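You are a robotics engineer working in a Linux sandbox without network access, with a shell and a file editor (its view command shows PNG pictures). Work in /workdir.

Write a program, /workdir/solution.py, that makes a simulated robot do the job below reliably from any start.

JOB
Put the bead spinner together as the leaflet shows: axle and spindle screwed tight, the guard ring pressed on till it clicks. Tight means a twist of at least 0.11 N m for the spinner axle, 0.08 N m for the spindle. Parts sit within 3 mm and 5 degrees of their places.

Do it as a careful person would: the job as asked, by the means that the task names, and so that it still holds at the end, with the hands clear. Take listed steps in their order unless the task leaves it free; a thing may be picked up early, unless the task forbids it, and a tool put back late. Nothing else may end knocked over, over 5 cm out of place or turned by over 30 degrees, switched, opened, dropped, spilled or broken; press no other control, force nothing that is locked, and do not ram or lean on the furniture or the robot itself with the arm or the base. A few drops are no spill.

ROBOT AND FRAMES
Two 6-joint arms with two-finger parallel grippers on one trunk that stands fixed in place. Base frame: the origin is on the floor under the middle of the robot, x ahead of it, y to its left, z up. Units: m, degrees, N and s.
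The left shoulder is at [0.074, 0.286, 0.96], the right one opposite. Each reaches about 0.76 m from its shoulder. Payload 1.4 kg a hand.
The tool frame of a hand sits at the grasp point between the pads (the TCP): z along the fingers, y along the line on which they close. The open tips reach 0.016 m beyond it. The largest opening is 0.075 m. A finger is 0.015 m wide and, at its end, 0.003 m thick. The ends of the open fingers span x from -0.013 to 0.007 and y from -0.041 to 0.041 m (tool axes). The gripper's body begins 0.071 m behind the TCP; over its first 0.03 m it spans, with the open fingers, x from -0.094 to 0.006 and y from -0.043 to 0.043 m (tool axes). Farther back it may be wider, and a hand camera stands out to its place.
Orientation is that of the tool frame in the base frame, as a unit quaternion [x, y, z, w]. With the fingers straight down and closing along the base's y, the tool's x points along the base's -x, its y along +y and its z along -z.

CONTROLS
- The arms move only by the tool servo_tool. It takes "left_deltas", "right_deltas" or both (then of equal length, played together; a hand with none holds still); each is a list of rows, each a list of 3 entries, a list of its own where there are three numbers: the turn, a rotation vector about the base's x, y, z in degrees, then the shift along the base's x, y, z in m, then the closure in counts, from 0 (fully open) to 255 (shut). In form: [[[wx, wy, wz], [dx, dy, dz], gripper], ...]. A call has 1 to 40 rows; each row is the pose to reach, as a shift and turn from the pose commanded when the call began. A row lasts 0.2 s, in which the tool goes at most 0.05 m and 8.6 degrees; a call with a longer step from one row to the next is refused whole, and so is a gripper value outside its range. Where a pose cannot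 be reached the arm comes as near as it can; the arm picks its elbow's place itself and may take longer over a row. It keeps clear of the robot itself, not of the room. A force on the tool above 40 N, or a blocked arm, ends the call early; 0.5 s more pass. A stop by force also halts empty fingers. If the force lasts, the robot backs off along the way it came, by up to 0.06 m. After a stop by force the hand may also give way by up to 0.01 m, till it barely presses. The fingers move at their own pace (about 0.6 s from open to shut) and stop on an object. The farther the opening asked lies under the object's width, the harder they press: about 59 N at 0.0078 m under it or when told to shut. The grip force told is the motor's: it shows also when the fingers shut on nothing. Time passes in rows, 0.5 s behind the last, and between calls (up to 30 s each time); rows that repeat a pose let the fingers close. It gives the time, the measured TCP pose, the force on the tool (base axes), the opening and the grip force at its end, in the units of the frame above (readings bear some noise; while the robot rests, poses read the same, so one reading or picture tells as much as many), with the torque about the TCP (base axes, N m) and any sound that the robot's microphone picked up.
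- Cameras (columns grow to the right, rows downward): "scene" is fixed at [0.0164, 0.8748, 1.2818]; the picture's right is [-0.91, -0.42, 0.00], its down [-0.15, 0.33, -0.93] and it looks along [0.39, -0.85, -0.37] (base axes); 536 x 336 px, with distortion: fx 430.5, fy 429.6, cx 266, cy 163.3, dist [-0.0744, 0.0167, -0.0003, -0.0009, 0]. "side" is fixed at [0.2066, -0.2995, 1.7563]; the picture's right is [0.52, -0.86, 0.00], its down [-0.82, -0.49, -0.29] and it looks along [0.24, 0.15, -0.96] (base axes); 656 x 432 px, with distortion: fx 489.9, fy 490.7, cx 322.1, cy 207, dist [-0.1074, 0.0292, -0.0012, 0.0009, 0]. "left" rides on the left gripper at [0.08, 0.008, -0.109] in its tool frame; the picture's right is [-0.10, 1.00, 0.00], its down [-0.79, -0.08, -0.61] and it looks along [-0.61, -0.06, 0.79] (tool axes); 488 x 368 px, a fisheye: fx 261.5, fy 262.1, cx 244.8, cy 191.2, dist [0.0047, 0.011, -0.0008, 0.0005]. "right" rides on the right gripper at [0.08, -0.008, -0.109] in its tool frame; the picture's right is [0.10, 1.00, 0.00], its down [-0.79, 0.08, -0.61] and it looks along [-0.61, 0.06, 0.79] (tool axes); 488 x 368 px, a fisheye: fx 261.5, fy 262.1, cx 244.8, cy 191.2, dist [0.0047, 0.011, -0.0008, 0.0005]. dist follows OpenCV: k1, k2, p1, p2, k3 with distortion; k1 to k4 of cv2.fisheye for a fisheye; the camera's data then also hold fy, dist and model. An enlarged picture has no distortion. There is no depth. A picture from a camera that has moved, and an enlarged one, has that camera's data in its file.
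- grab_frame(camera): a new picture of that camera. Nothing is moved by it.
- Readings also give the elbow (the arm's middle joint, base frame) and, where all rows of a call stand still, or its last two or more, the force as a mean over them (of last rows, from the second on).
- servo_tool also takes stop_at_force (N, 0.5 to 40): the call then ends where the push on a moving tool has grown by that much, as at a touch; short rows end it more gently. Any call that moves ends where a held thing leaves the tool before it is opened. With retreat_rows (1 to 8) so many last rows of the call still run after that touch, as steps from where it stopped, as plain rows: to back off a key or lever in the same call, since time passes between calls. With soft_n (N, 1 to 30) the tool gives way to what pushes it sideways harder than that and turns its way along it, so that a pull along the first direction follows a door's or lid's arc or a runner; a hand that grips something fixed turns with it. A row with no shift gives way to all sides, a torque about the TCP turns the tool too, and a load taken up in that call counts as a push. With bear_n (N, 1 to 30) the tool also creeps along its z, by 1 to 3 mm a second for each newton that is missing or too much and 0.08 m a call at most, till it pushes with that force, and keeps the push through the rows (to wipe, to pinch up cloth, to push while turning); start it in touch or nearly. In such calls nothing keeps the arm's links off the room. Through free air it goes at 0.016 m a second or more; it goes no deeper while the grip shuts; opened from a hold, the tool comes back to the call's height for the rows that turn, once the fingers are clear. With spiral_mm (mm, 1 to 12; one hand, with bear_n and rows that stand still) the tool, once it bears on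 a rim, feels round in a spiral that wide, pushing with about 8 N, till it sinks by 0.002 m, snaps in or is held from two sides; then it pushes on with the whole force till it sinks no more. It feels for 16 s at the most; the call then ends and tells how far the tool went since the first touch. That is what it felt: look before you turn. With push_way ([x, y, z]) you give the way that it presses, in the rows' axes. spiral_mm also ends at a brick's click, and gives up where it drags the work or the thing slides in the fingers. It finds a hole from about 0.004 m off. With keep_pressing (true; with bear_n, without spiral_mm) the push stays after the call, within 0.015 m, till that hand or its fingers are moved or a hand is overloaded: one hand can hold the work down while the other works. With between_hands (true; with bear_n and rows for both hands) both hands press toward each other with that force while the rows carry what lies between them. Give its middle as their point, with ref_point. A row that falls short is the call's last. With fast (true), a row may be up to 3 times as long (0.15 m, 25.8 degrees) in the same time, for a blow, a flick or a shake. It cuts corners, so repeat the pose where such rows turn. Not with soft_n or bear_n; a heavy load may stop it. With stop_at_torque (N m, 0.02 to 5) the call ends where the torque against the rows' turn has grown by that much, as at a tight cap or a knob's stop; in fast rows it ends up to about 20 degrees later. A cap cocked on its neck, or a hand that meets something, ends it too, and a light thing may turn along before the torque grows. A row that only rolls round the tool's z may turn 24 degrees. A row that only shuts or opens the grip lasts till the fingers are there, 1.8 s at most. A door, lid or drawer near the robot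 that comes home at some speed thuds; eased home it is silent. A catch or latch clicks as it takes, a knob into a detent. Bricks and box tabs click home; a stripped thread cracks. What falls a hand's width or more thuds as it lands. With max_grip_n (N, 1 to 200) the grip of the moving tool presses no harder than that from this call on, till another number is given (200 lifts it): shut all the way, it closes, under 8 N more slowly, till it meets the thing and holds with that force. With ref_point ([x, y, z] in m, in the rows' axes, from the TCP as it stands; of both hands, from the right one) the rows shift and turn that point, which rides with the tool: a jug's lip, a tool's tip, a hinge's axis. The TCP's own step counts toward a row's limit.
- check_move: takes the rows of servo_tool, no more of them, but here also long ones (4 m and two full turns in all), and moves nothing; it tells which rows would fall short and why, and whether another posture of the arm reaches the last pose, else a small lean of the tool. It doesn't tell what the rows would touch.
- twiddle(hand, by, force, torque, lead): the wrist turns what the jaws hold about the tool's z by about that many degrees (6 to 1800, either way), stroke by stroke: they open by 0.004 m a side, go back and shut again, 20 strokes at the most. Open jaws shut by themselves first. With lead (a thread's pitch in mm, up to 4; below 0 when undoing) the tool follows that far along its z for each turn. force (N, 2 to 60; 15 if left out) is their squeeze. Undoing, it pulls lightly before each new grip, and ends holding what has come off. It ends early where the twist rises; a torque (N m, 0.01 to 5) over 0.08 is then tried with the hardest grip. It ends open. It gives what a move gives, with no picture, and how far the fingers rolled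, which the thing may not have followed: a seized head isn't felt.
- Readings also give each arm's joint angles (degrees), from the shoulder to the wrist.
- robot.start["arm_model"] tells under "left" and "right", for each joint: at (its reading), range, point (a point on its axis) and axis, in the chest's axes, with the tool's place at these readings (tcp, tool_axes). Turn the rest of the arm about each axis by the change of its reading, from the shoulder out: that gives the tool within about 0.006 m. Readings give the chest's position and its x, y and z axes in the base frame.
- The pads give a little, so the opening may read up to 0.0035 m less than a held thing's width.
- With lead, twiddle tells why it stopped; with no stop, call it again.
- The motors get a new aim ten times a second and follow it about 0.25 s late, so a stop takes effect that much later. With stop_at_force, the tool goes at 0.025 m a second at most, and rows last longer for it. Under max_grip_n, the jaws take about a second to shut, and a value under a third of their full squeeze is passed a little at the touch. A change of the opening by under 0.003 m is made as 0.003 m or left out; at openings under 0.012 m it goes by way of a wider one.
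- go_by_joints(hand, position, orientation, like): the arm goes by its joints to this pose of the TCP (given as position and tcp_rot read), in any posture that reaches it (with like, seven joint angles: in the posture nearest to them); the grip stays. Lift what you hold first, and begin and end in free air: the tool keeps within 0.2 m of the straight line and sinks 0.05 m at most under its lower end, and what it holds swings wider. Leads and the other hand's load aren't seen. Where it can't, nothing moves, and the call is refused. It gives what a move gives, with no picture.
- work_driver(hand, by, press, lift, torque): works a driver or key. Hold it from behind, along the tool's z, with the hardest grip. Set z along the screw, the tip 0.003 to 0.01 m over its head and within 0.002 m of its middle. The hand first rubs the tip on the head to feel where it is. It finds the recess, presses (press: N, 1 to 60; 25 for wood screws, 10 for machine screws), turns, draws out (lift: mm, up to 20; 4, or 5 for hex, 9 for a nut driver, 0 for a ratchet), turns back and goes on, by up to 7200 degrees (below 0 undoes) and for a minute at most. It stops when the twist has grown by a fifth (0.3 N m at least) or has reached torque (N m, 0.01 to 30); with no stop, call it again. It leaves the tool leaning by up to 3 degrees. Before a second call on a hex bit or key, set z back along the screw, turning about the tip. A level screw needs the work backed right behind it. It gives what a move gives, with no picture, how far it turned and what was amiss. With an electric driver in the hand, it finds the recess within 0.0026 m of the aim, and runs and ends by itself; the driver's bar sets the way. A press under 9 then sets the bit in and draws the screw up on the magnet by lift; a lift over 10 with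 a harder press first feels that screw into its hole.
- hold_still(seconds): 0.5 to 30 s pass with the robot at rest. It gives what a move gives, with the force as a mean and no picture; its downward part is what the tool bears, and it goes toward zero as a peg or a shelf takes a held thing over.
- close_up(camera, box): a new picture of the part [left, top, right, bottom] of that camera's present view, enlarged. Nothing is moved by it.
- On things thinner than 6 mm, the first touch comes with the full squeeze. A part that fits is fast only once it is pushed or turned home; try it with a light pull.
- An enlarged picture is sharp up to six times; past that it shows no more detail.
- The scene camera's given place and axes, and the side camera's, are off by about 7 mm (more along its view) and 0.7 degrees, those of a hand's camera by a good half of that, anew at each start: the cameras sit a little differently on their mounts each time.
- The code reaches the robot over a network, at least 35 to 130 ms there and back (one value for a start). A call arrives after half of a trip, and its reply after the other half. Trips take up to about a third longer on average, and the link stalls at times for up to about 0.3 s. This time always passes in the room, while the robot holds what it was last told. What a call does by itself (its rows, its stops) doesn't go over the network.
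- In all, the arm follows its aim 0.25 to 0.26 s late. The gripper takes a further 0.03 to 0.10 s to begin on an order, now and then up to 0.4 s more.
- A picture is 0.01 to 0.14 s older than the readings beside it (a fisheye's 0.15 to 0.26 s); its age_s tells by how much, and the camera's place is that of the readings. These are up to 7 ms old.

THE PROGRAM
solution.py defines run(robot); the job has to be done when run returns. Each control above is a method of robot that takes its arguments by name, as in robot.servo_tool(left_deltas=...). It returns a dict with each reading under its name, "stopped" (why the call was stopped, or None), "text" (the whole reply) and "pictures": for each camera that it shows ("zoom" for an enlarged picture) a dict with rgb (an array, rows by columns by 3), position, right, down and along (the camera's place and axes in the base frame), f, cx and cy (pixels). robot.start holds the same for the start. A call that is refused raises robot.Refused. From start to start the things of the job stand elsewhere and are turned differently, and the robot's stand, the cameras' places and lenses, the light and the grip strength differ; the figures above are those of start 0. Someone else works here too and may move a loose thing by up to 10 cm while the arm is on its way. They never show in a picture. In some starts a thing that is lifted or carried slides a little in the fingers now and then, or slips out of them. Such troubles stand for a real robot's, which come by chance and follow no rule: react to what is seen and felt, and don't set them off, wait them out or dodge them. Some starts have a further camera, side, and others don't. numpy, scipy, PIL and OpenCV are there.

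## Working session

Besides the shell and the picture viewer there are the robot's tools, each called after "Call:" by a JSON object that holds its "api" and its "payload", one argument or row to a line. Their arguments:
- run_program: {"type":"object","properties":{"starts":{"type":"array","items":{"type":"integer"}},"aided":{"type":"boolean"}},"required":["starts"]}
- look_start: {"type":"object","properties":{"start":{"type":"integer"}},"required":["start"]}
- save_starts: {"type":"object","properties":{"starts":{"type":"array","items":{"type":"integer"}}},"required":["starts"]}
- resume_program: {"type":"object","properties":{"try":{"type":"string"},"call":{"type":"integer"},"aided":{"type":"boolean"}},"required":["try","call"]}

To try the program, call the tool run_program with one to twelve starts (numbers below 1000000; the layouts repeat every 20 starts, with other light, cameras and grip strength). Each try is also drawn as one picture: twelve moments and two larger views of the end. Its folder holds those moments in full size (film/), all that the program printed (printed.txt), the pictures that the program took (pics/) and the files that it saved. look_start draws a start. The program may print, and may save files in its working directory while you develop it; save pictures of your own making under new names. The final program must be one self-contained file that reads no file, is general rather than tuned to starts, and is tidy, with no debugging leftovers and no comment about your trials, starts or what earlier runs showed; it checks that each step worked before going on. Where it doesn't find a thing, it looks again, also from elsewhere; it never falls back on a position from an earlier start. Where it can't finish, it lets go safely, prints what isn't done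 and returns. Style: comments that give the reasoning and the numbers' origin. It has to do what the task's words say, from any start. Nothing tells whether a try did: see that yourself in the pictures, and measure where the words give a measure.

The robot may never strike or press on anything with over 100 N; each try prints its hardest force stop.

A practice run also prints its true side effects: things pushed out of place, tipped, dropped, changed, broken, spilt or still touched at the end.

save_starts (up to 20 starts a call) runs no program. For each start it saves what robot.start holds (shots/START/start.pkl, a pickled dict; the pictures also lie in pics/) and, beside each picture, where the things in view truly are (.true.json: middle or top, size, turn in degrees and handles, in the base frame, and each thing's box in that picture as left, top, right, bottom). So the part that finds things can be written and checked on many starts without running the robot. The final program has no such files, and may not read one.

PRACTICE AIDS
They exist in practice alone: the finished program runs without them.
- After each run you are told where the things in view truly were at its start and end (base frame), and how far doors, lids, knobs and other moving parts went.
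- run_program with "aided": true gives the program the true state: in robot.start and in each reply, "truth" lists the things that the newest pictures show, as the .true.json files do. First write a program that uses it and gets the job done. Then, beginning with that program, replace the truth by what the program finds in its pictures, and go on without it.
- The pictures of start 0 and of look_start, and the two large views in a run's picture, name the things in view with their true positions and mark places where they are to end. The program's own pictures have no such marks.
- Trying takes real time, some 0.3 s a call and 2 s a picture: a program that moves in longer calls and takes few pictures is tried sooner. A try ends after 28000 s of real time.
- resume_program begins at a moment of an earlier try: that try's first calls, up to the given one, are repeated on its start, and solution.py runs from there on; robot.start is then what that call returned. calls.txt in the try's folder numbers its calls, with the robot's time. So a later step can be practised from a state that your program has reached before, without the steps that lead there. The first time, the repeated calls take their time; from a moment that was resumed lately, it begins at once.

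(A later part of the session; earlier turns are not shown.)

```bash
cd /workdir; cat src/a_geometry.py src/b_vision.py src/c_parts.py
```

```text
"""Puts the bead spinner together as its leaflet shows.

The order is: axle into the foot, bearing, sleeve, bearing, bowl, guard ring, spindle, and the
needle into the foot's other hole.

The joints read some millimetres and degrees wrong, which is more than the parts allow. So all fine
work is steered by the hands' own cameras: the outlines of the known shapes are fitted to the
pictures, for the part in the fingers and for the place where it is to go, and only the difference
between the two is moved.
"""
import functools
import itertools

import cv2
import numpy as np
from scipy.ndimage import distance_transform_edt
from scipy.spatial import cKDTree
from scipy.spatial.transform import Rotation

MM = 0.001
TABLE = 0.74                      # height of the table top
X, Y, Z = np.eye(3)


class Trouble(Exception):
    """A step could not be done or did not pass its check."""


# ---------------------------------------------------------------- poses

def unit(v):
    return v / (np.linalg.norm(v, axis=-1, keepdims=True) + 1e-12)


def ramp(x, low, high):
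    return np.clip((x - low) / (high - low), 0, 1)


def wrap(degrees):
    return (degrees + 180) % 360 - 180


def rot(axis, degrees):
    x, y, z = unit(np.asarray(axis, float))
    k = np.array([[0, -z, y], [z, 0, -x], [-y, x, 0]])
    a = np.radians(degrees)
    return np.eye(3) + np.sin(a) * k + (1 - np.cos(a)) * k @ k


def rot_by(vector):
    """The turn of a rotation vector in degrees."""
    return rot(vector, np.linalg.norm(vector))


def turn_of(r):
    """The rotation vector, in degrees, of a turn."""
    return Rotation.from_matrix(r).as_rotvec(degrees=True)


def angle(a, b):
    return np.degrees(np.arccos(np.clip(unit(a) @ unit(b), -1, 1)))


def bearing_of(v):
    return np.degrees(np.arctan2(v[1], v[0]))


def pose(p=(0, 0, 0), r=np.eye(3)):
    t = np.eye(4)
    t[:3, :3], t[:3, 3] = r, p
    return t


def inv(t):
    return pose(-t[:3, :3].T @ t[:3, 3], t[:3, :3].T)


def carry(t, points):
    return np.asarray(points) @ t[:3, :3].T + t[:3, 3]


def shifted(t, by):
    return pose(t[:3, 3] + by, t[:3, :3])


def raised(t, height):
    return shifted(t, height * Z)


def turned(t, r, about):
    return pose(about + r @ (t[:3, 3] - about), r @ t[:3, :3])


def difference(a, b):
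    """Shift (m) and turn (degrees) from pose a to pose b."""
    return np.r_[b[:3, 3] - a[:3, 3], turn_of(b[:3, :3] @ a[:3, :3].T)]


def moved(t, d):
    return pose(t[:3, 3] + d[:3], rot_by(d[3:]) @ t[:3, :3])


def leaning(heading, lean):
    """Tool axes with the closing line level. The fingers lean from straight down toward the
    heading; the camera is behind them and gets lower as the lean grows."""
    return rot(Z, heading) @ rot(Y, -lean) @ np.diag([-1.0, 1.0, -1.0])


# ---------------------------------------------------------------- the arms

# Link lengths and joint ranges as robot.start["arm_model"] gives them, without its fixed joint.
ARM_BASE = {"left": np.array([0.06, 0.3, 0.96]), "right": np.array([0.06, -0.3, 0.96])}
ARM_SIGN = {"left": -1, "right": 1}
SHOULDER, UPPER_ARM, FOREARM, WRIST_LINK = 0.02, 0.264, np.array([0.245, 0, 0.06]), 0.074
WRIST_TO_TCP = np.array([0.044, 0, 0.1663])
# The elbow's own range begins at 2; near there the arm is straight and cannot be steered.
JOINT_RANGE = np.array([[-148, 173], [-88, 118], [20, 175], [-88, 88], [2, 178], [-118, 118]])


def joints_for(side, t):
    """Joint angles for a tool pose, or None where it is beyond the arm's length."""
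    s, r = ARM_SIGN[side], t[:3, :3]
    wrist = t[:3, 3] - r @ WRIST_TO_TCP - ARM_BASE[side]
    yaw = bearing_of(wrist)
    r = rot(Z, -yaw) @ r
    across = np.degrees(np.arcsin(np.clip(r[1, 2], -1, 1)))
    pitch = np.arctan2(-r[0, 2], -r[2, 2])
    roll = bearing_of((rot(Y, np.degrees(pitch)) @ rot(X, across) @ leaning(0, 0)).T @ r[:, 0])
    out = np.hypot(*wrist[:2]) - SHOULDER + WRIST_LINK * np.sin(pitch)
    up = wrist[2] + WRIST_LINK * np.cos(pitch)
    span, fore = np.hypot(out, up), np.linalg.norm(FOREARM)
    if not 0.1 < span < UPPER_ARM + fore + 2 * MM:
        return None
    span = min(span, UPPER_ARM + fore - 1e-6)        # a stretched arm may read a little too long
    shoulder = np.degrees(np.arctan2(out, up) - np.arccos(
        (UPPER_ARM ** 2 + span ** 2 - fore ** 2) / (2 * UPPER_ARM * span)))
    elbow = np.degrees(np.arctan2(FOREARM[2], FOREARM[0]) + np.arccos(
        (span ** 2 - UPPER_ARM ** 2 - fore ** 2) / (2 * UPPER_ARM * fore)))
    return np.array([s * yaw, shoulder, elbow, np.degrees(pitch) + 180 - shoulder - elbow,
                     90 - s * across, s * roll])


def chain(side, q):
    """The tool pose at these joint angles, and the places of elbow and the two wrist joints."""
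    s = ARM_SIGN[side]
    yaw, pitch = rot(Z, s * q[0]), rot(Y, q[1] + q[2] + q[3] - 180)
    links = np.cumsum([SHOULDER * X + rot(Y, q[1]) @ (UPPER_ARM * Z),
                       rot(Y, q[1] + q[2] - 90) @ FOREARM, pitch @ (-WRIST_LINK * Z)], axis=0)
    links = links @ yaw.T + ARM_BASE[side]
    r = yaw @ pitch @ rot(X, s * (90 - q[4])) @ leaning(0, 0) @ rot(Z, s * q[5])
    return pose(links[2] + r @ WRIST_TO_TCP, r), links


def joint_room(side, t):
    """Degrees left to the nearest joint limit at a tool pose; below 0 it is out of reach."""
    q = joints_for(side, t)
    return -90.0 if q is None else min((q - JOINT_RANGE[:, 0]).min(), (JOINT_RANGE[:, 1] - q).min())


# The finger plate in the tool frame: one edge is straight along z, the other sweeps back
# toward the gripper's body. Its back thickens from the thin end to the root.
TIP, FINGER_EDGE = 0.016, 0.007
FINGER_Z = np.array([-0.062, -0.048, -0.040, -0.022, TIP])
FINGER_SWEEP = np.array([-0.097, -0.097, -0.065, -0.040, -0.006])
FINGER_BACK = np.array([0.030, 0.024, 0.020, 0.011, 0.003])
WIDEST = 0.075
PAD = np.array([0, 0, 0.01])                  # where the pads mostly touch
CORNER = np.array([0.007, 0, 0.0153])         # the lowest point of leaning fingers


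def in_gripper(p, opening, margin):
    """Whether points (tool frame) lie in the fingers or the body, grown by the margin."""
    x, y, z = p[..., 0], np.abs(p[..., 1]) - opening / 2, p[..., 2]
    finger = ((z < TIP + margin) & (x < FINGER_EDGE + margin) & (y > -margin)
              & (x > np.interp(z - margin, FINGER_Z, FINGER_SWEEP))
              & (y < np.interp(z, FINGER_Z, FINGER_BACK) + margin))
    return np.where(z > FINGER_Z[0], finger, (x < FINGER_EDGE + margin) & (y < 0.04))


# ---------------------------------------------------------------- pictures

# Colours are told by log(red / green) and log(blue / green), counted from the table's green.
# That takes out shade, exposure and each camera's cast. Given: the middle and the spread.
COLOURS = {"table": (0.0, 0.0, 0.08, 0.10), "grey": (0.24, 0.10, 0.11, 0.14),
           "dark wood": (0.57, -0.10, 0.18, 0.20), "pale wood": (0.50, -0.27, 0.13, 0.19),
           "brass": (0.50, -1.10, 0.22, 0.45), "red": (1.35, 0.05, 0.35, 0.25),
           "purple": (0.70, 0.85, 0.25, 0.35), "teal": (-1.15, -0.03, 0.50, 0.22)}


def likeness(features, colour):
    a, b, spread_a, spread_b = COLOURS[colour]
    d = ((features[..., 0] - a) / spread_a) ** 2 + ((features[..., 1] - b) / spread_b) ** 2
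    return 1 / (1 + (d / 2.5) ** 2)


def chroma(rgb):
    """The two colour ratios and, weighted low because shadows change it, the brightness."""
    log = np.log(rgb + 4)
    return np.dstack([log[..., 0] - log[..., 1], log[..., 2] - log[..., 1], 0.25 * log.mean(2)])


def table_tint(rgb):
    c = chroma(cv2.GaussianBlur(rgb.astype(np.float32), (0, 0), 1))
    green = (c[..., 0] < -0.06) & (c[..., 0] > -0.5) & (rgb[..., 1] > 50)
    return np.float32([*np.median(c[green][:, :2], axis=0), 0])


def sample(image, uv, border=cv2.BORDER_REPLICATE):
    """Values at pixel places of shape (rows, columns, 2)."""
    return cv2.remap(image, uv.astype(np.float32), None, cv2.INTER_LINEAR, borderMode=border)


def camera_pose(picture):
    axes = np.c_[picture["right"], picture["down"], picture["along"]]
    return pose(picture["position"], Rotation.from_matrix(axes).as_matrix())


def to_pixels(lens, p):
    """Pixels of points in the camera's frame, for a fisheye picture or an enlarged one."""
    if lens.get("model") == "fisheye":
        r = np.hypot(p[..., 0], p[..., 1]) + 1e-12
        t = np.arctan2(r, p[..., 2])
        scale = t * np.polyval([*lens["dist"][::-1], 1], t * t) / r
    else:
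        scale = 1 / np.maximum(p[..., 2], 1e-3)
    return (p[..., :2] * (scale[..., None] * [lens["f"], lens.get("fy", lens["f"])])
            + [lens["cx"], lens["cy"]])


class View:
    """A hand camera's picture, with where camera and fingers were."""

    def __init__(self, picture, tint, tool, mount, opening):
        self.lens, self.tool, self.mount, self.opening = picture, tool, mount, opening
        self.rgb = cv2.GaussianBlur(picture["rgb"].astype(np.float32), (0, 0), 0.7)
        self.tint, self.features = tint, chroma(self.rgb) - tint
        self.size = np.array(self.rgb.shape[1::-1])

    @property
    def camera(self):
        return self.tool @ self.mount

    def pixels(self, points):
        return to_pixels(self.lens, carry(inv(self.camera), points))

    def pixel_size(self, point):
        return np.linalg.norm(point - self.camera[:3, 3]) / self.lens["f"]

    def without(self, things):
        """A mask of the picture that is 0 where these things, as (shape, pose), are."""
        mask = np.ones(self.rgb.shape[:2], np.uint8)
        for shape, place in things:
            hull = cv2.convexHull(np.int32(self.pixels(carry(place, shape.surface(5 * MM)[0]))))
            cv2.fillConvexPoly(mask, hull, 0)
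        return cv2.erode(mask, np.ones((9, 9)))

    def shows(self, points, margin=1 * MM):
        """Whether points are in the picture and not behind the hand's own fingers."""
        uv = self.pixels(points)
        inside = ((uv > 3) & (uv < self.size - 4)).all(-1)
        if self.opening is None:
            return inside
        eye = self.mount[:3, 3]
        rays = carry(inv(self.tool), points) - eye
        length = np.linalg.norm(rays, axis=-1, keepdims=True)
        steps = np.minimum(np.arange(0.08, 0.2, 2 * MM), length - 2 * margin)
        walk = eye + unit(rays)[:, None] * steps[..., None]
        return inside & ~in_gripper(walk, self.opening, margin).any(1)


# ---------------------------------------------------------------- shapes and their outlines

def circle(centre, radius, step):
    """Points of a level circle, the way along it and the way outward."""
    a = np.linspace(0, 2 * np.pi, max(12, int(2 * np.pi * radius / step)), endpoint=False)
    out = np.c_[np.cos(a), np.sin(a), 0 * a]
    return centre + radius * out, np.cross(Z, out), out


def line(a, b, out, step):
    n = max(1, round(np.linalg.norm(b - a) / step))
    s = (np.arange(n)[:, None] + 0.5) / n
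    return a + s * (b - a), np.tile(unit(b - a), (n, 1)), np.tile(out, (n, 1))


def box(low, high, step):
    """Points all over the faces of a box."""
    p = np.stack(np.meshgrid(*(np.linspace(a, b, int((b - a) / step) + 2) for a, b in zip(low, high))), -1)
    return p[(np.isclose(p, low) | np.isclose(p, high)).any(-1)]


def joined(pieces):
    """One list of points, ways along, ways out and colours from such pieces."""
    return (*(np.vstack([piece[k] for piece in pieces]) for k in range(3)),
            np.concatenate([[piece[3]] * len(piece[0]) for piece in pieces]))


class Lathe:
    """A turned part. Its section is a list of (radius, height, colour of the face that follows)
    in mm, running anticlockwise."""

    def __init__(self, section):
        self.section = np.array([row[:2] for row in section]) * MM
        self.colours = [row[2] for row in section]
        self.radius, self.height = self.section.max(0)
        self.middle = self.height / 2 * Z
        self.size = np.hypot(2 * self.radius, self.height)
        self.solid = np.zeros((1100, 600), np.uint8)     # the section in cells of 0.1 mm
        cv2.fillPoly(self.solid, [np.int32(np.round(self.section * 1e4)) + [0, 1]], 1)

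    @functools.cache
    def surface(self, step):
        """Points all over the part, and their colours."""
        rings = [(*circle(z * Z, r, step), colour)
                 for a, b, colour in zip(self.section, np.roll(self.section, -1, 0), self.colours)
                 for r, z in np.linspace(a, b, int(np.hypot(*(b - a)) / step) + 1, endpoint=False)]
        return joined(rings)[::3]

    def holds(self, p):
        r = np.clip(np.hypot(p[..., 0], p[..., 1]) * 1e4 + 0.5, 0, 599).astype(int)
        return self.solid[np.clip(p[..., 2] * 1e4 + 1.5, 0, 1099).astype(int), r] > 0

    def hides(self, points, eye):
        """Whether the part lies between these points and the eye."""
        way = unit(eye - points)
        first = np.maximum(((self.middle - points) * way).sum(1) - self.size / 2, 0)
        steps = first[:, None] + np.arange(0, self.size, 0.7 * MM)
        return self.holds(points[:, None] + way[:, None] * steps[..., None]).any(1)

    def outline(self, eye, step):
        """The edges at which the part hides what is behind it, seen from the eye."""
        ends = np.roll(self.section, -1, axis=0)
        normals = unit((ends - self.section)[:, ::-1] * [1, -1])
        reach, side = np.hypot(*eye[:2]), np.arctan2(eye[1], eye[0])
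        pieces = []
        for i, ((r, z), (r2, z2), (nr, nz)) in enumerate(zip(self.section, ends, normals)):
            if r > 0 and np.cross(np.r_[normals[i - 1], 0], [nr, nz, 0])[2] > 0.01:
                p, along, out = circle(z * Z, r, step)
                before, after = (n[0] * out + n[1] * Z for n in normals[[i - 1, i]])
                facing = [((eye - p) * n).sum(1) > 0 for n in (before, after)]
                for k in (0, 1):
                    edge = facing[k] & ~facing[1 - k]
                    pieces.append((p[edge], along[edge], unit(before + after)[edge],
                                   self.colours[i - 1 + k]))
            elif self.colours[i] != self.colours[i - 1] and min(nz, normals[i - 1, 1]) > 0.99:
                pieces.append((*circle(z * Z, r, step), self.colours[i]))
            grazing = nr * r - nz * (eye[2] - z)
            if nr > 0 and abs(grazing) < nr * reach:
                for a in side + np.array([-1, 1]) * np.arccos(grazing / (nr * reach)):
                    out = np.array([np.cos(a), np.sin(a), 0])
                    pieces.append((*line(r * out + z * Z, r2 * out + z2 * Z, nr * out + nz * Z,
                                         step), self.colours[i]))
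        p, along, out, colours = joined([piece for piece in pieces if len(piece[0])])
        seen = ~self.hides(p + 0.3 * MM * out + 0.5 * MM * unit(eye - p), eye)
        return p[seen], along[seen], out[seen], colours[seen]


class Stack:
    """Turned parts on one axis, given as (part, height of its lower end)."""

    def __init__(self, members):
        self.members = members
        self.height = max(shape.height + z for shape, z in members)
        self.middle = self.height / 2 * Z
        self.size = np.hypot(2 * max(shape.radius for shape, _ in members), self.height)

    def hides(self, points, eye):
        return np.any([shape.hides(points - z * Z, eye - z * Z) for shape, z in self.members], axis=0)

    def outline(self, eye, step):
        p, along, out, colours = (np.concatenate(column) for column in zip(*(
            (p + z * Z, *rest) for shape, z in self.members
            for p, *rest in [shape.outline(eye - z * Z, step)])))
        seen = ~self.hides(p + 0.3 * MM * out + 0.5 * MM * unit(eye - p), eye)
        return p[seen], along[seen], out[seen], colours[seen]


class Block:
    """A board that stands on z = 0. Marks are circles (x, radius, colour) on its top's middle
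    line; one without a colour is a hole."""

    def __init__(self, size, colour, marks=()):
        self.half, self.colour, self.colours, self.marks = np.array(size) * MM / 2, colour, [colour], marks
        self.height, self.middle = 2 * self.half[2], self.half[2] * Z
        self.size = 2 * np.linalg.norm(self.half)

    @functools.cache
    def surface(self, step):
        p = box(self.middle - self.half, self.middle + self.half, step)
        colours = np.full(len(p), self.colour)
        for x, r, colour in self.marks:
            colours[np.linalg.norm(p - [x * MM, 0, self.height], axis=1) < r * MM] = colour or self.colour
        return p, colours

    def hides(self, points, eye):
        ends = (self.middle + [-self.half, self.half] - points[:, None]) / (eye - points + 1e-12)[:, None]
        return np.maximum(ends.min(1).max(1), 0) < ends.max(1).min(1)

    def outline(self, eye, step):
        pieces = []
        for a, way in itertools.product((0, 1), (-1, 1)):
            out, run = way * np.eye(3)[a], self.half * np.eye(3)[1 - a]
            low = out * self.half
            # A side in shadow hides its lower edge, so the upper one counts too; where the side
            # shows so narrow that the two could be mistaken for each other, neither does.
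            shown = self.height * np.sin(np.arctan2((eye - low) @ out, eye[2])) / step
            if not 0.3 < shown < 1:
                top = low + self.height * Z
                pieces.append((*line(top - run, top + run, out + Z, step), self.colour))
            if shown >= 1:
                pieces.append((*line(low - run, low + run, out - Z, step), self.colour))
        for x, r, colour in self.marks:
            p, along, out = circle(np.array([x * MM, 0, self.height]), r * MM, step / 2)
            pieces.append((p, along, out, colour) if colour else (p, along, -out, self.colour))
        return joined(pieces)


def hidden(points, eye, things):
    """Whether any of these things, as (shape, pose), lies between the points and the eye."""
    behind = np.zeros(len(points), bool)
    for shape, place in things:
        behind |= shape.hides(carry(inv(place), points), carry(inv(place), eye))
    return behind


# ---------------------------------------------------------------- fitting a shape to a picture

class Fit:
    """The pose at which a shape's outline lies on the edges of a picture.

    It begins at a guess whose spread (m and degrees, as a covariance) tells how far off it may
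    be. Support is the share of the outline that met an edge; surprise is how far from the guess
    it ends, in spreads."""

    def __init__(self, view, shape, guess, spread, covers=()):
        self.view, self.shape, self.guess, self.covers = view, shape, guess, covers
        self.pose, self.support, self.count = guess, 0.0, 0
        self.prior, self.information = np.linalg.inv(spread), np.zeros((6, 6))
        self.pixel = pixel = view.pixel_size(carry(guess, shape.middle))
        self.step = max(4 * pixel, shape.size / 70)
        shift, turn = np.sqrt(np.diag(spread)).reshape(2, 3).max(1)
        reach = np.clip(2.5 * shift / pixel, 6, 120)
        span = np.clip(max(reach / 2, np.radians(turn) * shape.size / pixel), 6, 30)
        if reach > 12:
            self.slide(reach)
        for span in (span, span, max(5, span / 2)):
            self.search(int(span))
        for span in (4, 3, 3):
            self.refine(span)
        off = difference(guess, self.pose)
        self.surprise = np.sqrt(off @ self.prior @ off)

    def outline(self):
        """The visible outline: points, their pixels, outward normals there, and colours."""
        eye, r = self.view.camera[:3, 3], self.pose[:3, :3]
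        p, along, out, colours = self.shape.outline(carry(inv(self.pose), eye), self.step)
        p = carry(self.pose, p)
        seen = self.view.shows(p) & ~hidden(p, eye, self.covers)
        p, along, out = p[seen], along[seen] @ r.T, out[seen] @ r.T
        uv = self.view.pixels(p)
        normal = unit(self.view.pixels(p + 1e-5 * along) - uv)[:, ::-1] * [1, -1]
        normal *= np.sign(((self.view.pixels(p + 1e-5 * out) - uv) * normal).sum(1))[:, None]
        return p, uv, normal, colours[seen]

    def slopes(self, p, uv, normal):
        """How far each outline point moves outward, in pixels, as the pose changes."""
        slope = np.stack([((self.view.pixels(p + 1e-5 * e) - uv) * normal).sum(1) * 1e5
                          for e in np.eye(3)], 1)
        return np.c_[slope, np.cross(p - self.pose[:3, 3], slope) * np.pi / 180]

    def contrast(self, uv, normal, colours, gap):
        """How well places look like an edge with the part's colour inside and another outside."""
        inner = sample(self.view.features, uv - gap * normal[:, None])
        outer = sample(self.view.features, uv + gap * normal[:, None])
        strength = np.linalg.norm(inner - outer, axis=2)
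        strength /= np.hypot(strength, 0.25)
        for colour in set(colours):
            rows = colours == colour
            strength[rows] *= likeness(inner[rows], colour) * (1 - 0.5 * likeness(outer[rows], colour))
        return strength

    def slide(self, reach):
        """Try the outline all over the part of the picture where it may be."""
        p, uv, normal, colours = self.outline()
        if len(p) < 8:
            return
        pitch = max(1.5, reach / 20)
        line_of = np.arange(-reach, reach + 0.1, pitch)
        shifts = np.stack(np.meshgrid(line_of, line_of), -1).reshape(-1, 2)
        score = self.contrast(uv[:, None] + shifts, normal, colours, pitch + 1)
        score = score.mean(0) * (1 - 0.2 * (shifts ** 2).sum(1) / reach ** 2)
        # The likeliest change of the pose that brings about the best shift in the picture.
        middle = p.mean(0)
        slope = self.slopes(np.array([middle] * 2), self.view.pixels(middle), np.eye(2))
        self.pose = moved(self.pose, np.linalg.solve(self.prior + slope.T @ slope,
                                                     slope.T @ shifts[score.argmax()]))

    def search(self, span):
        """Draw many small sets of edges near the outline, and keep the pose of the set that
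        the rest of the outline agrees with best."""
        p, uv, normal, colours = self.outline()
        if len(p) < 8:
            return
        s = np.arange(-span, span + 1.0)
        profile = self.contrast(uv[:, None] + normal[:, None] * s[:, None], normal, colours, 2)
        peaks = profile * (profile >= cv2.dilate(profile, np.ones((1, 5))))
        chance = peaks.ravel().astype(float) ** 3 + 1e-12
        point, offset = np.divmod(np.random.default_rng(0).choice(
            chance.size, (600, 7), p=chance / chance.sum()), len(s))
        slope, off = self.slopes(p, uv, normal), difference(self.guess, self.pose)
        rows = slope[point].transpose(0, 2, 1)
        steps = np.linalg.solve(rows @ slope[point] + self.prior,
                                rows @ s[offset][..., None] - (self.prior @ off)[:, None])[..., 0]
        steps[0] = 0
        near = np.pad(cv2.GaussianBlur(peaks, (7, 1), 1.3), ((0, 0), (1, 1))) / 0.31
        met = near[np.arange(len(p)), np.clip(np.round(steps @ slope.T) + span + 1, 0,
                                              len(s) + 1).astype(int)]
        doubt = (((steps + off) @ self.prior) * (steps + off)).sum(1)
        self.pose = moved(self.pose, steps[(met.mean(1) - 0.002 * doubt).argmax()])

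    def edges(self, uv, normal, colours, span):
        """For each outline point, the distance along its normal to the best edge, if any."""
        s = np.arange(-span, span + 0.1, 0.5)
        strength = self.contrast(uv[:, None] + normal[:, None] * s[:, None], normal, colours, 2)
        best = (strength * (1 - 0.4 * (s / span) ** 2)).argmax(1)
        # Ratios of colours pull an edge toward its darker side, so it is placed by the plain values.
        s = s[best, None] + np.arange(-2.5, 2.6, 0.5)
        at = uv[:, None] + normal[:, None] * s[..., None]
        slope = ((sample(self.view.rgb, at + 0.75 * normal[:, None])
                  - sample(self.view.rgb, at - 0.75 * normal[:, None])) ** 2).sum(2) ** 2 + 1e-9
        return (slope * s).sum(1) / slope.sum(1), strength[np.arange(len(uv)), best] > 0.12

    def refine(self, span):
        p, uv, normal, colours = self.outline()
        self.count, self.support = len(p), 0.0
        if len(p) < 8:
            return
        gap, found = self.edges(uv, normal, colours, span)
        slope = self.slopes(p, uv, normal)
        off, step = difference(self.guess, self.pose), np.zeros(6)
        # Edges are good to half a pixel and the shapes to 0.12 mm. Neighbours share their errors,
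        # so the whole outline counts as 50 measurements.
        worth = 50 / max(50, len(p)) / (0.5 ** 2 + (0.12 * MM / self.pixel) ** 2)
        for scale in (span, span / 2, span / 3, span / 4, span / 4):
            weight = worth * found / (1 + ((gap - slope @ step) / scale) ** 2) ** 2
            self.information = slope.T @ (weight[:, None] * slope)
            step = np.linalg.solve(self.information + self.prior,
                                   slope.T @ (weight * gap) - self.prior @ off)
        self.pose = moved(self.pose, step)
        self.support = np.mean(found & (np.abs(gap - slope @ step) < 1.3))


def spread(shift, turn, axes=np.eye(3), lever=np.zeros(3)):
    """The covariance of a pose that is so far off (m, degrees) along and about these axes. The
    lever runs from the point that it turns about to its origin."""
    both = np.kron(np.eye(2), axes)
    both[:3, 3:] = np.cross(axes.T, lever).T * np.pi / 180
    return both @ np.diag(np.r_[np.broadcast_to(shift, 3), np.broadcast_to(turn, 3)] ** 2) @ both.T


# ---------------------------------------------------------------- the parts

# Sizes in mm, as measured in enlarged pictures of the parts.
GREY, BRASS, DARK, PALE = "grey", "brass", "dark wood", "pale wood"
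FOOT = Block((162, 116, 20.5), DARK, [(-23, 7.25, BRASS), (63, 6.5, None)])
NEEDLE_HOLE = np.array([63, 0, 20.5]) * MM
AXLE_IN_HOLE = NEEDLE_HOLE - 8.5 * MM * Z          # it then stands on its collar
RACK = Block((216, 44, 15), PALE)
PEG = Lathe([(0, 0, GREY), (4, 0, GREY), (4, 30, GREY), (0, 30, GREY)])
PEGS = np.array([-90, -48, -6]) * MM
AXLE = Lathe([(0, 0, GREY), (2.5, 0, GREY), (3, 0.6, GREY), (3, 8.5, BRASS), (11.5, 8.5, BRASS),
              (13, 9.4, BRASS), (13, 17.6, BRASS), (12, 19.8, BRASS), (6, 19.8, BRASS),
              (6, 22, BRASS), (3.85, 22, GREY), (3.85, 51.8, GREY), (2.3, 54.2, GREY), (0, 54.2, GREY)])
SPINDLE = Lathe([(0, 0, DARK), (11.4, 0, DARK), (12, 0.6, DARK), (12, 19.8, DARK), (7, 30.2, DARK),
                 (5.9, 67.8, DARK), (3.9, 72, DARK), (0, 72, DARK)])
BEARING = Lathe([(4.2, 0, GREY), (10.4, 0, GREY), (11, 0.6, GREY), (11, 6.4, GREY), (10.4, 7, GREY),
                 (9.36, 7, "red"), (5.93, 7, GREY), (4.2, 7, GREY)])
SLEEVE = Lathe([(4.2, 0, GREY), (7, 0, GREY), (7, 16, GREY), (4.7, 16, GREY), (4.2, 15.5, GREY)])
BOWL = Lathe([(r, z, PALE) for r, z in ((0, 0), (34, 0), (44.8, 5.3), (48.7, 13.3), (50, 17), (50, 33.8),
                                        (49.2, 34.6), (46.6, 34.6), (45.8, 33.8), (45.8, 20), (30, 8),
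                                        (17, 8), (17, 46.8), (15.3, 48.5))]
             + [(2.9, 48.5, GREY), (2.9, 58.4, GREY), (2.3, 59, GREY), (0, 59, GREY)])
RING = Lathe([(r, z, "teal") for r, z in ((50.5, 0), (53.5, 0), (53.5, 8.9), (52.2, 10.4), (39.5, 12),
                                          (39.5, 23.9), (35.9, 23.9), (35.9, 6.2), (50.5, 6.6))])
NEEDLE = Lathe([(r, z, "purple") for r, z in ((0, 0), (5, 0), (6, 1.6), (6, 44.4), (3.1, 50.5), (0, 50.5))])
# The needle's wire rises from the handle and bends toward +x through three eighths of a circle.
STEM = np.arange(51, 91.5)[:, None] * Z * MM
HOOK = np.array([(11.2, 0, 91.4) - 11.2 * rot(Y, a) @ X for a in range(5, 136, 5)]) * MM


class Fingers:
    """The outline of both fingertips as their own camera sees it, in the tool frame."""

    # From the back of one finger over its end to the swept edge of its pad; y from the pad.
    CORNERS = np.array([(7, 13.05, -30), (7, 6.44, -14), (7, 3.99, 0), (7, 2.38, 9), (7, 1.16, 15.3),
                        (7, 0, 15.3), (-5.3, 0, 15.3), (-12.76, 0, 8), (-22.63, 0, -5),
                        (-30.63, 0, -18)]) * MM
    middle, size = np.zeros(3), 0.09

    def __init__(self, opening):
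        self.opening = opening

    def outline(self, eye, step):
        pieces = []
        for side in (1, -1):
            corners = (self.CORNERS + self.opening / 2 * Y) * [1, side, 1]
            for a, b in zip(corners, corners[1:]):
                pieces.append((*line(a, b, side * unit(np.cross(b - a, eye - a)), step), GREY))
        return joined(pieces)
```

```bash
cd /workdir; cat src/d_hands.py src/e_finding.py
```

```text
# ---------------------------------------------------------------- knowing where the hands are

class Calibration:
    """A Kalman filter for what the joint readings lack, with the foot as its landmark.

    Each arm has six lasting joint offsets and six that come from play and change as the joint
    moves. The last three entries are the foot's x, y and yaw."""

    # Spreads in degrees. The tool is read much better in place than in direction, so the offsets
    # that tip it come with others that keep it where it is.
    LASTING = np.array([0.6, 0.5, 0.5, 0.9, 1.4, 2.5])
    TIPPING = np.array([-0.4, 1.25, -1.05, 1.45, 0, 0])
    PLAY = np.array([0.25, 0.2, 0.2, 0.3, 0.5, 0.8])
    FIRST = {"left": 0, "right": 12}

    def __init__(self):
        self.state = np.zeros(27)
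        self.cov = np.diag(np.r_[self.LASTING, self.PLAY, self.LASTING, self.PLAY, 1, 1, 90] ** 2)
        for i in self.FIRST.values():
            self.cov[i:i + 6, i:i + 6] += np.outer(self.TIPPING, self.TIPPING)

    @property
    def foot(self):
        return pose([*self.state[24:26], TABLE], rot(Z, self.state[26]))

    def error(self, side, play=1):
        i = self.FIRST[side]
        return self.state[i:i + 6] + play * self.state[i + 6:i + 12]

    def joints_moved(self, side, travel):
        i = np.arange(6) + self.FIRST[side] + 6
        keep = np.ones(27)
        keep[i] = np.exp(-travel / 3)
        self.state *= keep
        self.cov *= np.outer(keep, keep)
        self.cov[i, i] += self.PLAY ** 2 * (1 - keep[i] ** 2)

    def foot_may_have_moved(self, shift, turn):
        self.cov[24:, 24:] += np.diag([shift, shift, turn]) ** 2

    def foot_is_near(self, place):
        self.state[24:] = *place[:2, 3], bearing_of(place[:3, 0])
        self.cov[24:], self.cov[:, 24:] = 0, 0
        self.foot_may_have_moved(0.01, 4)

    def slopes(self, hand, place):
        """How a thing's place, as this hand sees it, hangs on the hand's joint errors."""
        slope, back = np.zeros((6, 27)), inv(hand.tool) @ place
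        for j, i in enumerate(self.FIRST[hand.side] + np.arange(6)):
            nudged = chain(hand.side, hand.joints + 0.01 * np.eye(6)[j])[0]
            slope[:, i] = slope[:, i + 6] = -100 * difference(place, nudged @ back)
        return slope

    def foot_slopes(self, hand):
        slope = self.slopes(hand, self.foot)
        slope[[0, 1, 5], [24, 25, 26]] = 1
        return slope

    def foot_spread(self, hand):
        """How far from its expected pose this hand may find the foot, generously."""
        slope = self.foot_slopes(hand)
        return 2 * slope @ self.cov @ slope.T + spread(1 * MM, 0.4)

    def observe(self, hand, fit):
        """Take in a fit of the foot, and move the fit along with the hand's new estimate."""
        before, slope = hand.tool, self.foot_slopes(hand)
        noise = np.linalg.inv(fit.information + fit.prior) + spread(0.2 * MM, 0.2)
        gap = difference(self.foot, fit.pose)
        if gap @ np.linalg.solve(slope @ self.cov @ slope.T + noise, gap) > 40:
            self.foot_may_have_moved(np.linalg.norm(gap[:2]), abs(gap[5]))
        gain = self.cov @ slope.T @ np.linalg.inv(slope @ self.cov @ slope.T + noise)
        self.state += gain @ gap
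        self.cov -= gain @ slope @ self.cov
        fit.view.tool = hand.tool
        fit.pose = hand.tool @ inv(before) @ fit.pose


def eased(steps):
    """Shares of a way, one a row, that begin and end slowly with at most 1 / steps in a row."""
    n = max(1, int(np.ceil(1.3 * steps)))
    s = np.arange(1, n + 1) / n
    return s - 0.3 * np.sin(2 * np.pi * s) / (2 * np.pi)


def straight(start, end, step=0.02, turn_step=5.0):
    d = difference(start, end)
    steps = max(np.linalg.norm(d[:3]) / step, np.linalg.norm(d[3:]) / turn_step)
    return [moved(start, s * d) for s in eased(steps)]


def arc(start, centre, degrees):
    """Poses of a turn about the upright through a point."""
    return [turned(start, rot(Z, s * degrees), centre) for s in eased(abs(degrees) / 8)]


def sweep(side, corners):
    """Poses on a way through these joint angles. Joints that turn evenly stay in their ranges."""
    way = [corners[0]] * 2
    for a, b in zip(corners, corners[1:]):
        probe = [chain(side, q)[0] for q in np.linspace(a, b, 7)]
        d = 6 * np.array([difference(*pair) for pair in zip(probe, probe[1:])]).reshape(-1, 2, 3)
        rows = (np.linalg.norm(d, axis=2).max(0) / [0.04, 7.5]).max()
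        way += list(np.linspace(a, b, int(np.ceil(rows)) + 1)[1:])
    way += [corners[-1]] * 2
    return [chain(side, np.mean(way[i:i + 3], axis=0))[0] for i in range(len(way) - 2)]


def overhead(side, t, level):
    """Joint angles over a pose at this height, drawn back and tipped as far as the arm needs."""
    up, back = raised(t, max(0.0, level - t[2, 3])), unit((ARM_BASE[side] - t[:3, 3]) * [1, 1, 0])
    for pull in np.arange(0, 0.3, 0.005):
        q = joints_for(side, shifted(up, pull * back))
        if q is not None and q[2] > JOINT_RANGE[2, 0]:
            return np.clip(q, *JOINT_RANGE.T)
    return joints_for(side, t)


# N m for a radian between a joint and its aim, measured by pressing on the table.
STIFFNESS = np.array([70, 70, 65, 9, 5.5, 4.5])


def lead(side, q, force, at):
    """How far the joints' aims must be ahead for a point of the tool to push with this force."""
    if np.linalg.norm(force) < 1e-6:
        return 0.0
    point = [carry(chain(side, q + d)[0], at) for d in np.r_[np.zeros((1, 6)), 0.01 * np.eye(6)]]
    return np.degrees((point[1:] - point[0]) @ force / np.radians(0.01) / STIFFNESS)


class Hand:
    """One arm with its gripper and camera. All poses are true ones, as far as they are known."""

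    # A moving joint trails its aim by so many degrees.
    FRICTION = np.array([0.1, 0.38, 0.08, 0.18, 0.2, 0.15])

    def __init__(self, robot, side, calibration):
        self.robot, self.side, self.calibration = robot, side, calibration
        self.read, self.reply = None, robot.start
        self.take(robot.start)
        picture = robot.start["pictures"][side]
        self.given_mount = self.mount = inv(chain(side, self.read)[0]) @ camera_pose(picture)
        self.tint = table_tint(picture["rgb"])
        self.mount_support = 0.0
        self.part, self.held = None, np.eye(4)         # what it carries, and its pose in the tool frame
        self.held_support = None                       # how well that pose was last seen
        self.closure = round(255 * max(0.0, 1 - self.opening / WIDEST))
        # A joint's aim is the angle wanted, plus its sag, its friction and the load it is to bear.
        self.aim, self.wanted, self.rows = self.read, self.read, []
        self.sag, self.slack, self.push = np.zeros(6), np.zeros(6), np.zeros(3)
        self.find_mount(picture)

    # -- readings

    def take(self, reply):
        self.reply, self.opening = reply, reply[self.side + "_gripper_width"]
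        self.note(pose(reply[self.side + "_position"],
                       Rotation.from_quat(reply[self.side + "_tcp_rot"]).as_matrix()))

    def note(self, read_pose):
        read = joints_for(self.side, read_pose)
        if self.read is not None:
            self.calibration.joints_moved(self.side, np.maximum(abs(read - self.read) - 0.1, 0))
        self.read = read

    @property
    def joints(self):
        return self.read + self.calibration.error(self.side)

    @property
    def tool(self):
        return chain(self.side, self.joints)[0]

    # -- the camera

    def find_mount(self, picture):
        """The fingers are in every picture; where they show tells how the camera really sits."""
        view = View(picture, self.tint, np.eye(4), self.given_mount, None)
        for depth in (0, -5 * MM, 5 * MM):
            fit = Fit(view, Fingers(self.opening), pose(depth * unit(-view.mount[:3, 3])),
                      spread(4 * MM, 0.3))
            if fit.support > self.mount_support:
                self.mount, self.mount_support = inv(fit.pose) @ self.given_mount, fit.support

    def picture(self, at=None, radius=0.0):
        """The whole view, or an enlarged one of what lies within the radius of a point."""
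        if at is None:
            picture = self.robot.grab_frame(camera=self.side)["pictures"][self.side]
        else:
            lens = self.robot.start["pictures"][self.side]
            size = np.array(lens["rgb"].shape[1::-1])
            p = carry(inv(self.tool @ self.mount), at)
            half = np.clip(lens["f"] * radius / np.linalg.norm(p), 40, 150)
            middle = np.clip(to_pixels(lens, p), half, size - half)
            corners = [int(v) for v in (*(middle - half), *(middle + half))]
            picture = self.robot.close_up(camera=self.side, box=corners)["pictures"]["zoom"]
        self.note(camera_pose(picture) @ inv(self.given_mount))
        return View(picture, self.tint, self.tool, self.mount, self.opening)

    # -- moving

    def queue(self, path, push=np.zeros(3), at=np.zeros(3)):
        """Add a row for each pose, in which that point of the tool pushes with that force."""
        change = push - self.push
        rising = int(np.ceil(np.linalg.norm(change) / 3))            # 3 N in a row
        error = self.calibration.error(self.side)
        way = [joints_for(self.side, t) for t in path + path[-1:] * (rising - len(path))]
        if any(q is None for q in way):
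            raise Trouble(f"the {self.side} arm cannot reach there")
        for i, q in enumerate(way):
            travel, self.wanted = q - error - self.wanted, q - error
            trail = np.sign(travel) * self.FRICTION
            self.slack = trail + (self.slack - trail) * np.exp(-abs(travel) / 0.15)
            if i < rising:
                self.push = self.push + change / rising
            self.rows.append((self.wanted + self.sag + self.slack + lead(self.side, q, self.push, at),
                              self.closure))

    def queue_grip(self, width):
        """Add a row that only opens or shuts; it lasts till the fingers are there. The gripper's
        motor shakes the joints free, so their aims must first lose the share for friction."""
        aim, self.slack = (self.rows[-1][0] if self.rows else self.aim) - self.slack, np.zeros(6)
        self.rows.append((aim, self.closure))
        self.closure = round(255 * (1 - width / WIDEST))
        self.rows.append((aim, self.closure))

    def play(self, **options):
        """Send the rows, within the limits of a row and of a call, and a last one to come to rest."""
        rows, self.rows = self.rows + self.rows[-1:], []
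        poses, closures = [chain(self.side, self.aim)[0]], [None]
        for aim, closure in rows:
            last = poses[-1]
            d = difference(last, chain(self.side, aim)[0])
            n = int(max(np.linalg.norm(d[:3]) / 0.048, np.linalg.norm(d[3:]) / 8.4)) + 1
            poses += [moved(last, d * (i + 1) / n) for i in range(n)]
            closures += [closure] * n
        for first in range(0, len(poses) - 1, 40):
            deltas = [self.row(poses[first], poses[i], closures[i])
                      for i in range(first + 1, min(first + 41, len(poses)))]
            self.take(self.robot.servo_tool(**{self.side + "_deltas": deltas}, **options))
            if self.reply["stopped"] or "out of reach" in self.reply["text"]:
                self.wanted, self.aim, self.sag, self.push = self.read, self.read, np.zeros(6), np.zeros(3)
                self.closure = deltas[0][2]
                raise Trouble(self.reply["stopped"] or f"the {self.side} arm fell short")
        self.aim = rows[-1][0]
        if "leant on" in self.reply["text"]:
            raise Trouble(f"the {self.side} arm touches something")

    @staticmethod
    def row(start, end, closure):
        d = difference(start, end)
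        return [d[3:].tolist(), d[:3].tolist(), closure]

    @property
    def meant(self):
        """The pose that the tool was last sent to."""
        return chain(self.side, self.wanted + self.calibration.error(self.side))[0]

    def follow(self, path):
        """Go through poses in free air; what the tool then misses its pose by is put down to sag.
        Part of a small miss is chance, and is not worth correcting."""
        self.queue(path)
        self.play()
        miss = self.wanted - self.read
        sag = self.sag + miss - 0.4 * np.clip(miss, -0.4, 0.4)
        # More than 2 degrees is no sag: after a stop, the robot's aim is not quite known.
        self.sag = np.clip(sag, -2, 2)
        self.aim = self.aim - (sag - self.sag)

    def press(self, path, force, at, slant=0.0):
        """Go through poses while a point of the tool pushes down so hard, and by a share of that ahead."""
        self.queue(path, force * (slant * np.cross(path[-1][:3, 1], Z) - Z), at)
        self.play()

    def lower(self, target, force, at, slant=0.0):
        """Go down to a pose, and only there begin to push: in free air, a push moves the tool aside."""
        self.queue(straight(self.meant, target, 3 * MM))
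        self.press([target], force, at, slant)

    def go(self, target, step=0.02):
        self.follow(straight(self.meant, target, step))

    def settle(self, target, within=1.0 * MM, step=0.02):
        """Go to a pose and correct what the readings show to be left."""
        for _ in range(4):
            sag = self.sag
            self.go(target, step)
            miss = difference(self.tool, target)[:3]
            if np.linalg.norm(miss) > 12 * MM:
                self.sag = sag
                raise Trouble(f"the {self.side} hand has met something")
            if np.linalg.norm(miss * [1, 1, 0.5]) < within:
                break

    def open(self, width):
        """Take the load off where the tool has got to, and open."""
        self.queue([self.tool if self.push.any() else self.meant])
        self.queue_grip(width)
        self.play()

    def shut(self, squeeze):
        self.queue_grip(0)
        self.play(max_grip_n=squeeze)

    @property
    def is_holding(self):
        return self.closure == 255 and self.opening > 1.8 * MM       # shut on nothing, it reads 1 mm

    def holds(self, width):
        """Whether something this wide is gripped. The pads give, so the opening reads less."""
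        return self.is_holding and width - 4 * MM < self.opening < width + 1 * MM

    def twist(self, readings):
        """The torque against a clockwise turn, friction included, as a mean of several readings."""
        replies = [self.reply] + [self.robot.hold_still(seconds=0.5) for _ in range(readings - 1)]
        return np.mean([reply[self.side + "_wrist_torque"][2] for reply in replies])


# ---------------------------------------------------------------- finding things on the table

def plan_grid(cell):
    """The part of the table's plane that the arms can work on."""
    return np.stack(np.meshgrid(np.arange(0.15, 0.78, cell), np.arange(-0.6, 0.46, cell), TABLE,
                                indexing="ij"), -1)[:, :, 0]


CELL = 2 * MM
PLAN = plan_grid(CELL)


def resting(shape, tilt=0):
    """A shape that rests on the table over the origin, tipped toward +x."""
    r = rot(Y, tilt)
    low = (shape.surface(CELL)[0] @ r[2]).min()
    return pose((TABLE - low) * Z - r @ shape.middle * [1, 1, 0], r)


def is_round(shape, place):
    """Whether a thing looks the same from all sides, as a turned part does that stands upright."""
    return isinstance(shape, Lathe) and place[2, 2] > 0.9


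def ground(boards, points):
    """The table, or the top of one of the boards, under these points."""
    under = points * [1, 1, 0]
    for board, place in boards:
        under[(abs(carry(inv(place), points)) < board.half + 3 * MM)[..., :2].all(-1), 2] = board.height
    return under


def squared(shape, place, upright=25):
    """A turned part's pose without the roll about its own axis, which no picture shows: one that
    is tilted by less than so many degrees is set upright, and any other gets its x downward."""
    if isinstance(shape, Block):
        return pose(place[:3, 3], rot(Z, bearing_of(place[:3, 0])))
    axis = place[:3, 2]
    r = np.eye(3) if angle(axis, Z) < upright else rot(Z, bearing_of(axis)) @ rot(Y, angle(axis, Z))
    return pose(carry(place, shape.middle) - r @ shape.middle, r)


def at_rest(shape, rest, place, boards):
    """A resting pose, moved to lie under this pose and turned to its heading."""
    heading = bearing_of(place[:3, 2]) if rest[2, 2] < 0.9 else 0
    return pose(ground(boards, carry(place, shape.middle)), rot(Z, heading)) @ rest


def telling_colours(shape):
    """Polished steel mirrors what is around it, so its grey tells little."""
    return set(shape.colours) - {GREY} or {GREY}


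def stencils(shape, rest):
    """For each colour of a resting shape, a filter that answers to that colour where the shape
    has it from above, and to its lack around the shape; and the mean height of what shows."""
    p, colours = shape.surface(CELL / 2)
    p = carry(rest, p)
    order, half = np.argsort(p[:, 2]), int(shape.size / 2 / CELL) + 6
    top = np.full((2 * half + 1,) * 2, -1)
    top[tuple(np.round(p[order, :2] / CELL).astype(int).T + half)] = order
    away = distance_transform_edt(top < 0)
    around = (away > 1.5) & (away < 4.5)
    masks = {colour: (top >= 0) & (colours[top] == colour)
             for colour in (telling_colours(shape) if is_round(shape, rest) else set(colours))}
    return ({colour: np.float32(mask / mask.sum() - 0.8 * around / around.sum())
             for colour, mask in masks.items() if mask.sum() > 15}, p[top[top >= 0], 2].mean())


def sightings(view, shape, rest, others, under):
    """The likeliest places of a shape that rests so, by its colours, as (score, pose)."""
    filters, level = stencils(shape, rest)
    uv, mask = view.pixels(under + level * Z), view.without(others)
    maps = {colour: sample(np.float32(likeness(view.features, colour) * mask), uv, cv2.BORDER_CONSTANT)
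            for colour in filters}
    headings = [0] if is_round(shape, rest) else range(0, 360, 12)
    scores = []
    for heading in headings:
        scores.append(0)
        for colour, kernel in filters.items():
            spin = cv2.getRotationMatrix2D((len(kernel) // 2,) * 2, heading, 1)
            scores[-1] += cv2.filter2D(maps[colour], -1, cv2.warpAffine(kernel, spin, kernel.shape))
    best, found = np.max(scores, axis=0) / len(filters), []
    for _ in range(3):
        i, j = np.unravel_index(best.argmax(), best.shape)
        if best[i, j] < 0.12:
            break
        heading = headings[np.argmax([score[i, j] for score in scores])]
        found.append((best[i, j], pose(under[i, j], rot(Z, heading)) @ rest))
        best[np.linalg.norm(PLAN - PLAN[i, j], axis=2) < 0.6 * shape.size] = 0
    return found


def rest_spread(shape, place, shift, rise):
    """How far off a resting part may be: mostly along the table, and in its heading."""
    return spread([shift, shift, rise], [1, 1, 0.01 if is_round(shape, place) else min(8, 2 * shift / MM)])


def free_fit(view, shape, place, earlier=None):
    """A fit of a part that may be tilted in any way, near a pose or an earlier fit in another view."""
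    def fit_near(place, shift, tilt):
        return Fit(view, shape, place, spread(shift, [tilt, tilt, 0.01], place[:3, :3], -place[:3, :3] @ shape.middle))

    if earlier and earlier.support > 0.45:
        return Fit(view, shape, earlier.pose, np.linalg.inv(earlier.information + earlier.prior) + spread(3 * MM, 1.5))
    middle = carry(place, shape.middle)
    guesses = [place] + [raised(turned(place, rot(axis, 20), middle), 0.1 * shape.size) for axis in (X, Y, -X, -Y)]
    return max((fit_near(fit_near(guess, 8 * MM, 12).pose, 3 * MM, 4) for guess in guesses), key=lambda fit: fit.support)


def search(views, shape, rests, others=(), boards=(), astray=False, rise=2 * MM):
    """The best fit of a shape in any of the views, with its merit; None if nothing is like it.
    Only a part that has gone astray is looked for on the boards too, or leaning on something."""
    under = ground(boards if astray else (), PLAN)
    seen = [(score, place, view) for view in views for rest in rests
            for score, place in sightings(view, shape, rest, others, under)
            if astray or not ground(boards, carry(place, shape.middle))[2]]
    fits = []
    for rank, (score, place, view) in enumerate(sorted(seen, key=lambda s: -s[0])[:16 if astray else 8]):
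        fit = Fit(view, shape, place, rest_spread(shape, place, 4 * MM + rise, rise))
        # A small outline that is free to tilt fits almost anywhere.
        if astray and shape.size > 0.08 and rank < 4 and fit.support < 0.6:
            fit = free_fit(view, shape, place)
        # What really is there shows at the same place from elsewhere.
        witnesses = {id(other) for _, there, other in seen
                     if np.linalg.norm(carry(there, shape.middle) - carry(place, shape.middle)) < 0.02}
        fit.merit = (fit.support + score) / 2 * ramp(fit.count, 8, 24) + astray * 0.05 * (len(witnesses) - 2)
        fits.append(fit)
    return max(fits, key=lambda fit: fit.merit, default=None)


def stands_at(views, shape, place, covers):
    """How sure it is that a part stands about there, by its outline and by its telling colour in the
    second best of the views; and just where it stands."""
    points, colours = shape.surface(max(MM, shape.size / 25))
    colour, found = min(telling_colours(shape)), []
    for view in views:
        fit = Fit(view, shape, place, rest_spread(shape, place, 3 * MM, 1.5 * MM), covers)
        eye, p = view.camera[:3, 3], carry(fit.pose, points[colours == colour])
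        p = p[view.shows(p) & ~hidden(p + MM * unit(eye - p), eye, [(shape, fit.pose), *covers])]
        match = likeness(sample(view.features, view.pixels(p)[None]), colour).mean() if len(p) else 0
        found.append((np.sqrt(fit.support * match) * ramp(fit.count, 6, 14), fit.pose))
    found.sort(key=lambda one: -one[0])
    return found[1][0], shifted(place, (found[0][1] - place)[:3, 3] * [1, 1, 0])


HOOK_TURNS = np.arange(0, 360, 1.5)


def hook_scores(view, place):
    """For each turn of the needle's hook from the x axis of its handle's pose, the mm of wire that
    it accounts for. Polished wire has no colour of its own: it is a thin line unlike both its sides."""
    image, pixel = np.log(view.rgb + 12), view.pixel_size(carry(place, HOOK[0])) / MM
    shifts = np.stack(np.meshgrid(*[np.arange(-3, 3.1, 0.2)] * 2), -1).reshape(-1, 2) / pixel
    doubt = 0.2 * ((shifts * pixel) ** 2).sum(1)

    def worth(points, weight):
        uv = view.pixels(points)
        along = np.gradient(uv, axis=0)
        across = unit(along)[:, None, ::-1] * [1, -1] * 1.1 / pixel
        mid, *sides = (sample(image, uv[:, None] + shifts + k * across) for k in (0, -1, 1))
        a, b = (mid - side for side in sides)
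        ridge = np.sqrt(np.maximum((a * b).sum(2), 0))
        length = np.linalg.norm(along, axis=1) * pixel * weight * view.shows(points)
        return length @ (ridge / np.hypot(ridge, 0.2) - 0.3)

    stem = carry(place, STEM)
    stem_worth, near_stem = worth(stem[-20:], 1) - doubt, cKDTree(view.pixels(stem))
    scores = []
    for turn in HOOK_TURNS:
        hook = carry(place @ pose(r=rot(Z, turn)), HOOK)
        apart = ramp(near_stem.query(view.pixels(hook))[0] * pixel, 0.6, 1.4)
        scores.append((worth(hook, apart) + stem_worth).max() - stem_worth.max())
    return np.array(scores)


def clutter(views, known):
    """Points on whatever else stands on the table, and the table's front and left edges.

    Space is free where some view sees the green top through it. What is never seen free counts
    as 85 mm high, like the tallest parts of the other kit, and rises toward the middle of a wide
    patch as a leaning leaflet does."""
    cell, heights = 6 * MM, np.arange(0, 0.09, 0.01)
    grid = plan_grid(cell)
    free = np.zeros((len(heights), *grid.shape[:2]), bool)
    for view in views:
        green = (likeness(view.features, "table") > 0.3) & (view.rgb[..., 1] > 25)
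        clear = cv2.erode(np.float32(green | (view.without(known) == 0)), np.ones((4, 4)))
        near = np.linalg.norm(grid - view.camera[:3, 3], axis=2) < 0.56
        for layer, height in zip(free, heights):
            layer |= near & (sample(clear, view.pixels(grid + height * Z), cv2.BORDER_CONSTANT) > 0.5)
    top = grid[cv2.morphologyEx(np.uint8(free[0]), cv2.MORPH_OPEN, np.ones((5, 5))) > 0]
    front, left = np.percentile(top[:, 0], 1), np.percentile(top[:, 1], 99.5)
    tall = np.maximum(0.085, 1.3 * cell * distance_transform_edt(~free[0]))
    height = np.where(free.any(0), heights[free.argmax(0)], tall)
    height *= (grid[..., 0] > front + 0.02) & (grid[..., 1] < left - 0.02)
    height = cv2.dilate(height, np.ones((3, 3)))       # views that disagree eat into a thing
    lowest_beside = cv2.erode(height, np.ones((3, 3)))
    points = [grid[(z <= height) & (z > lowest_beside - cell) & (height > 0)] + z * Z
              for z in np.arange(cell, 0.27, cell)]
    return np.vstack(points), front, left
```

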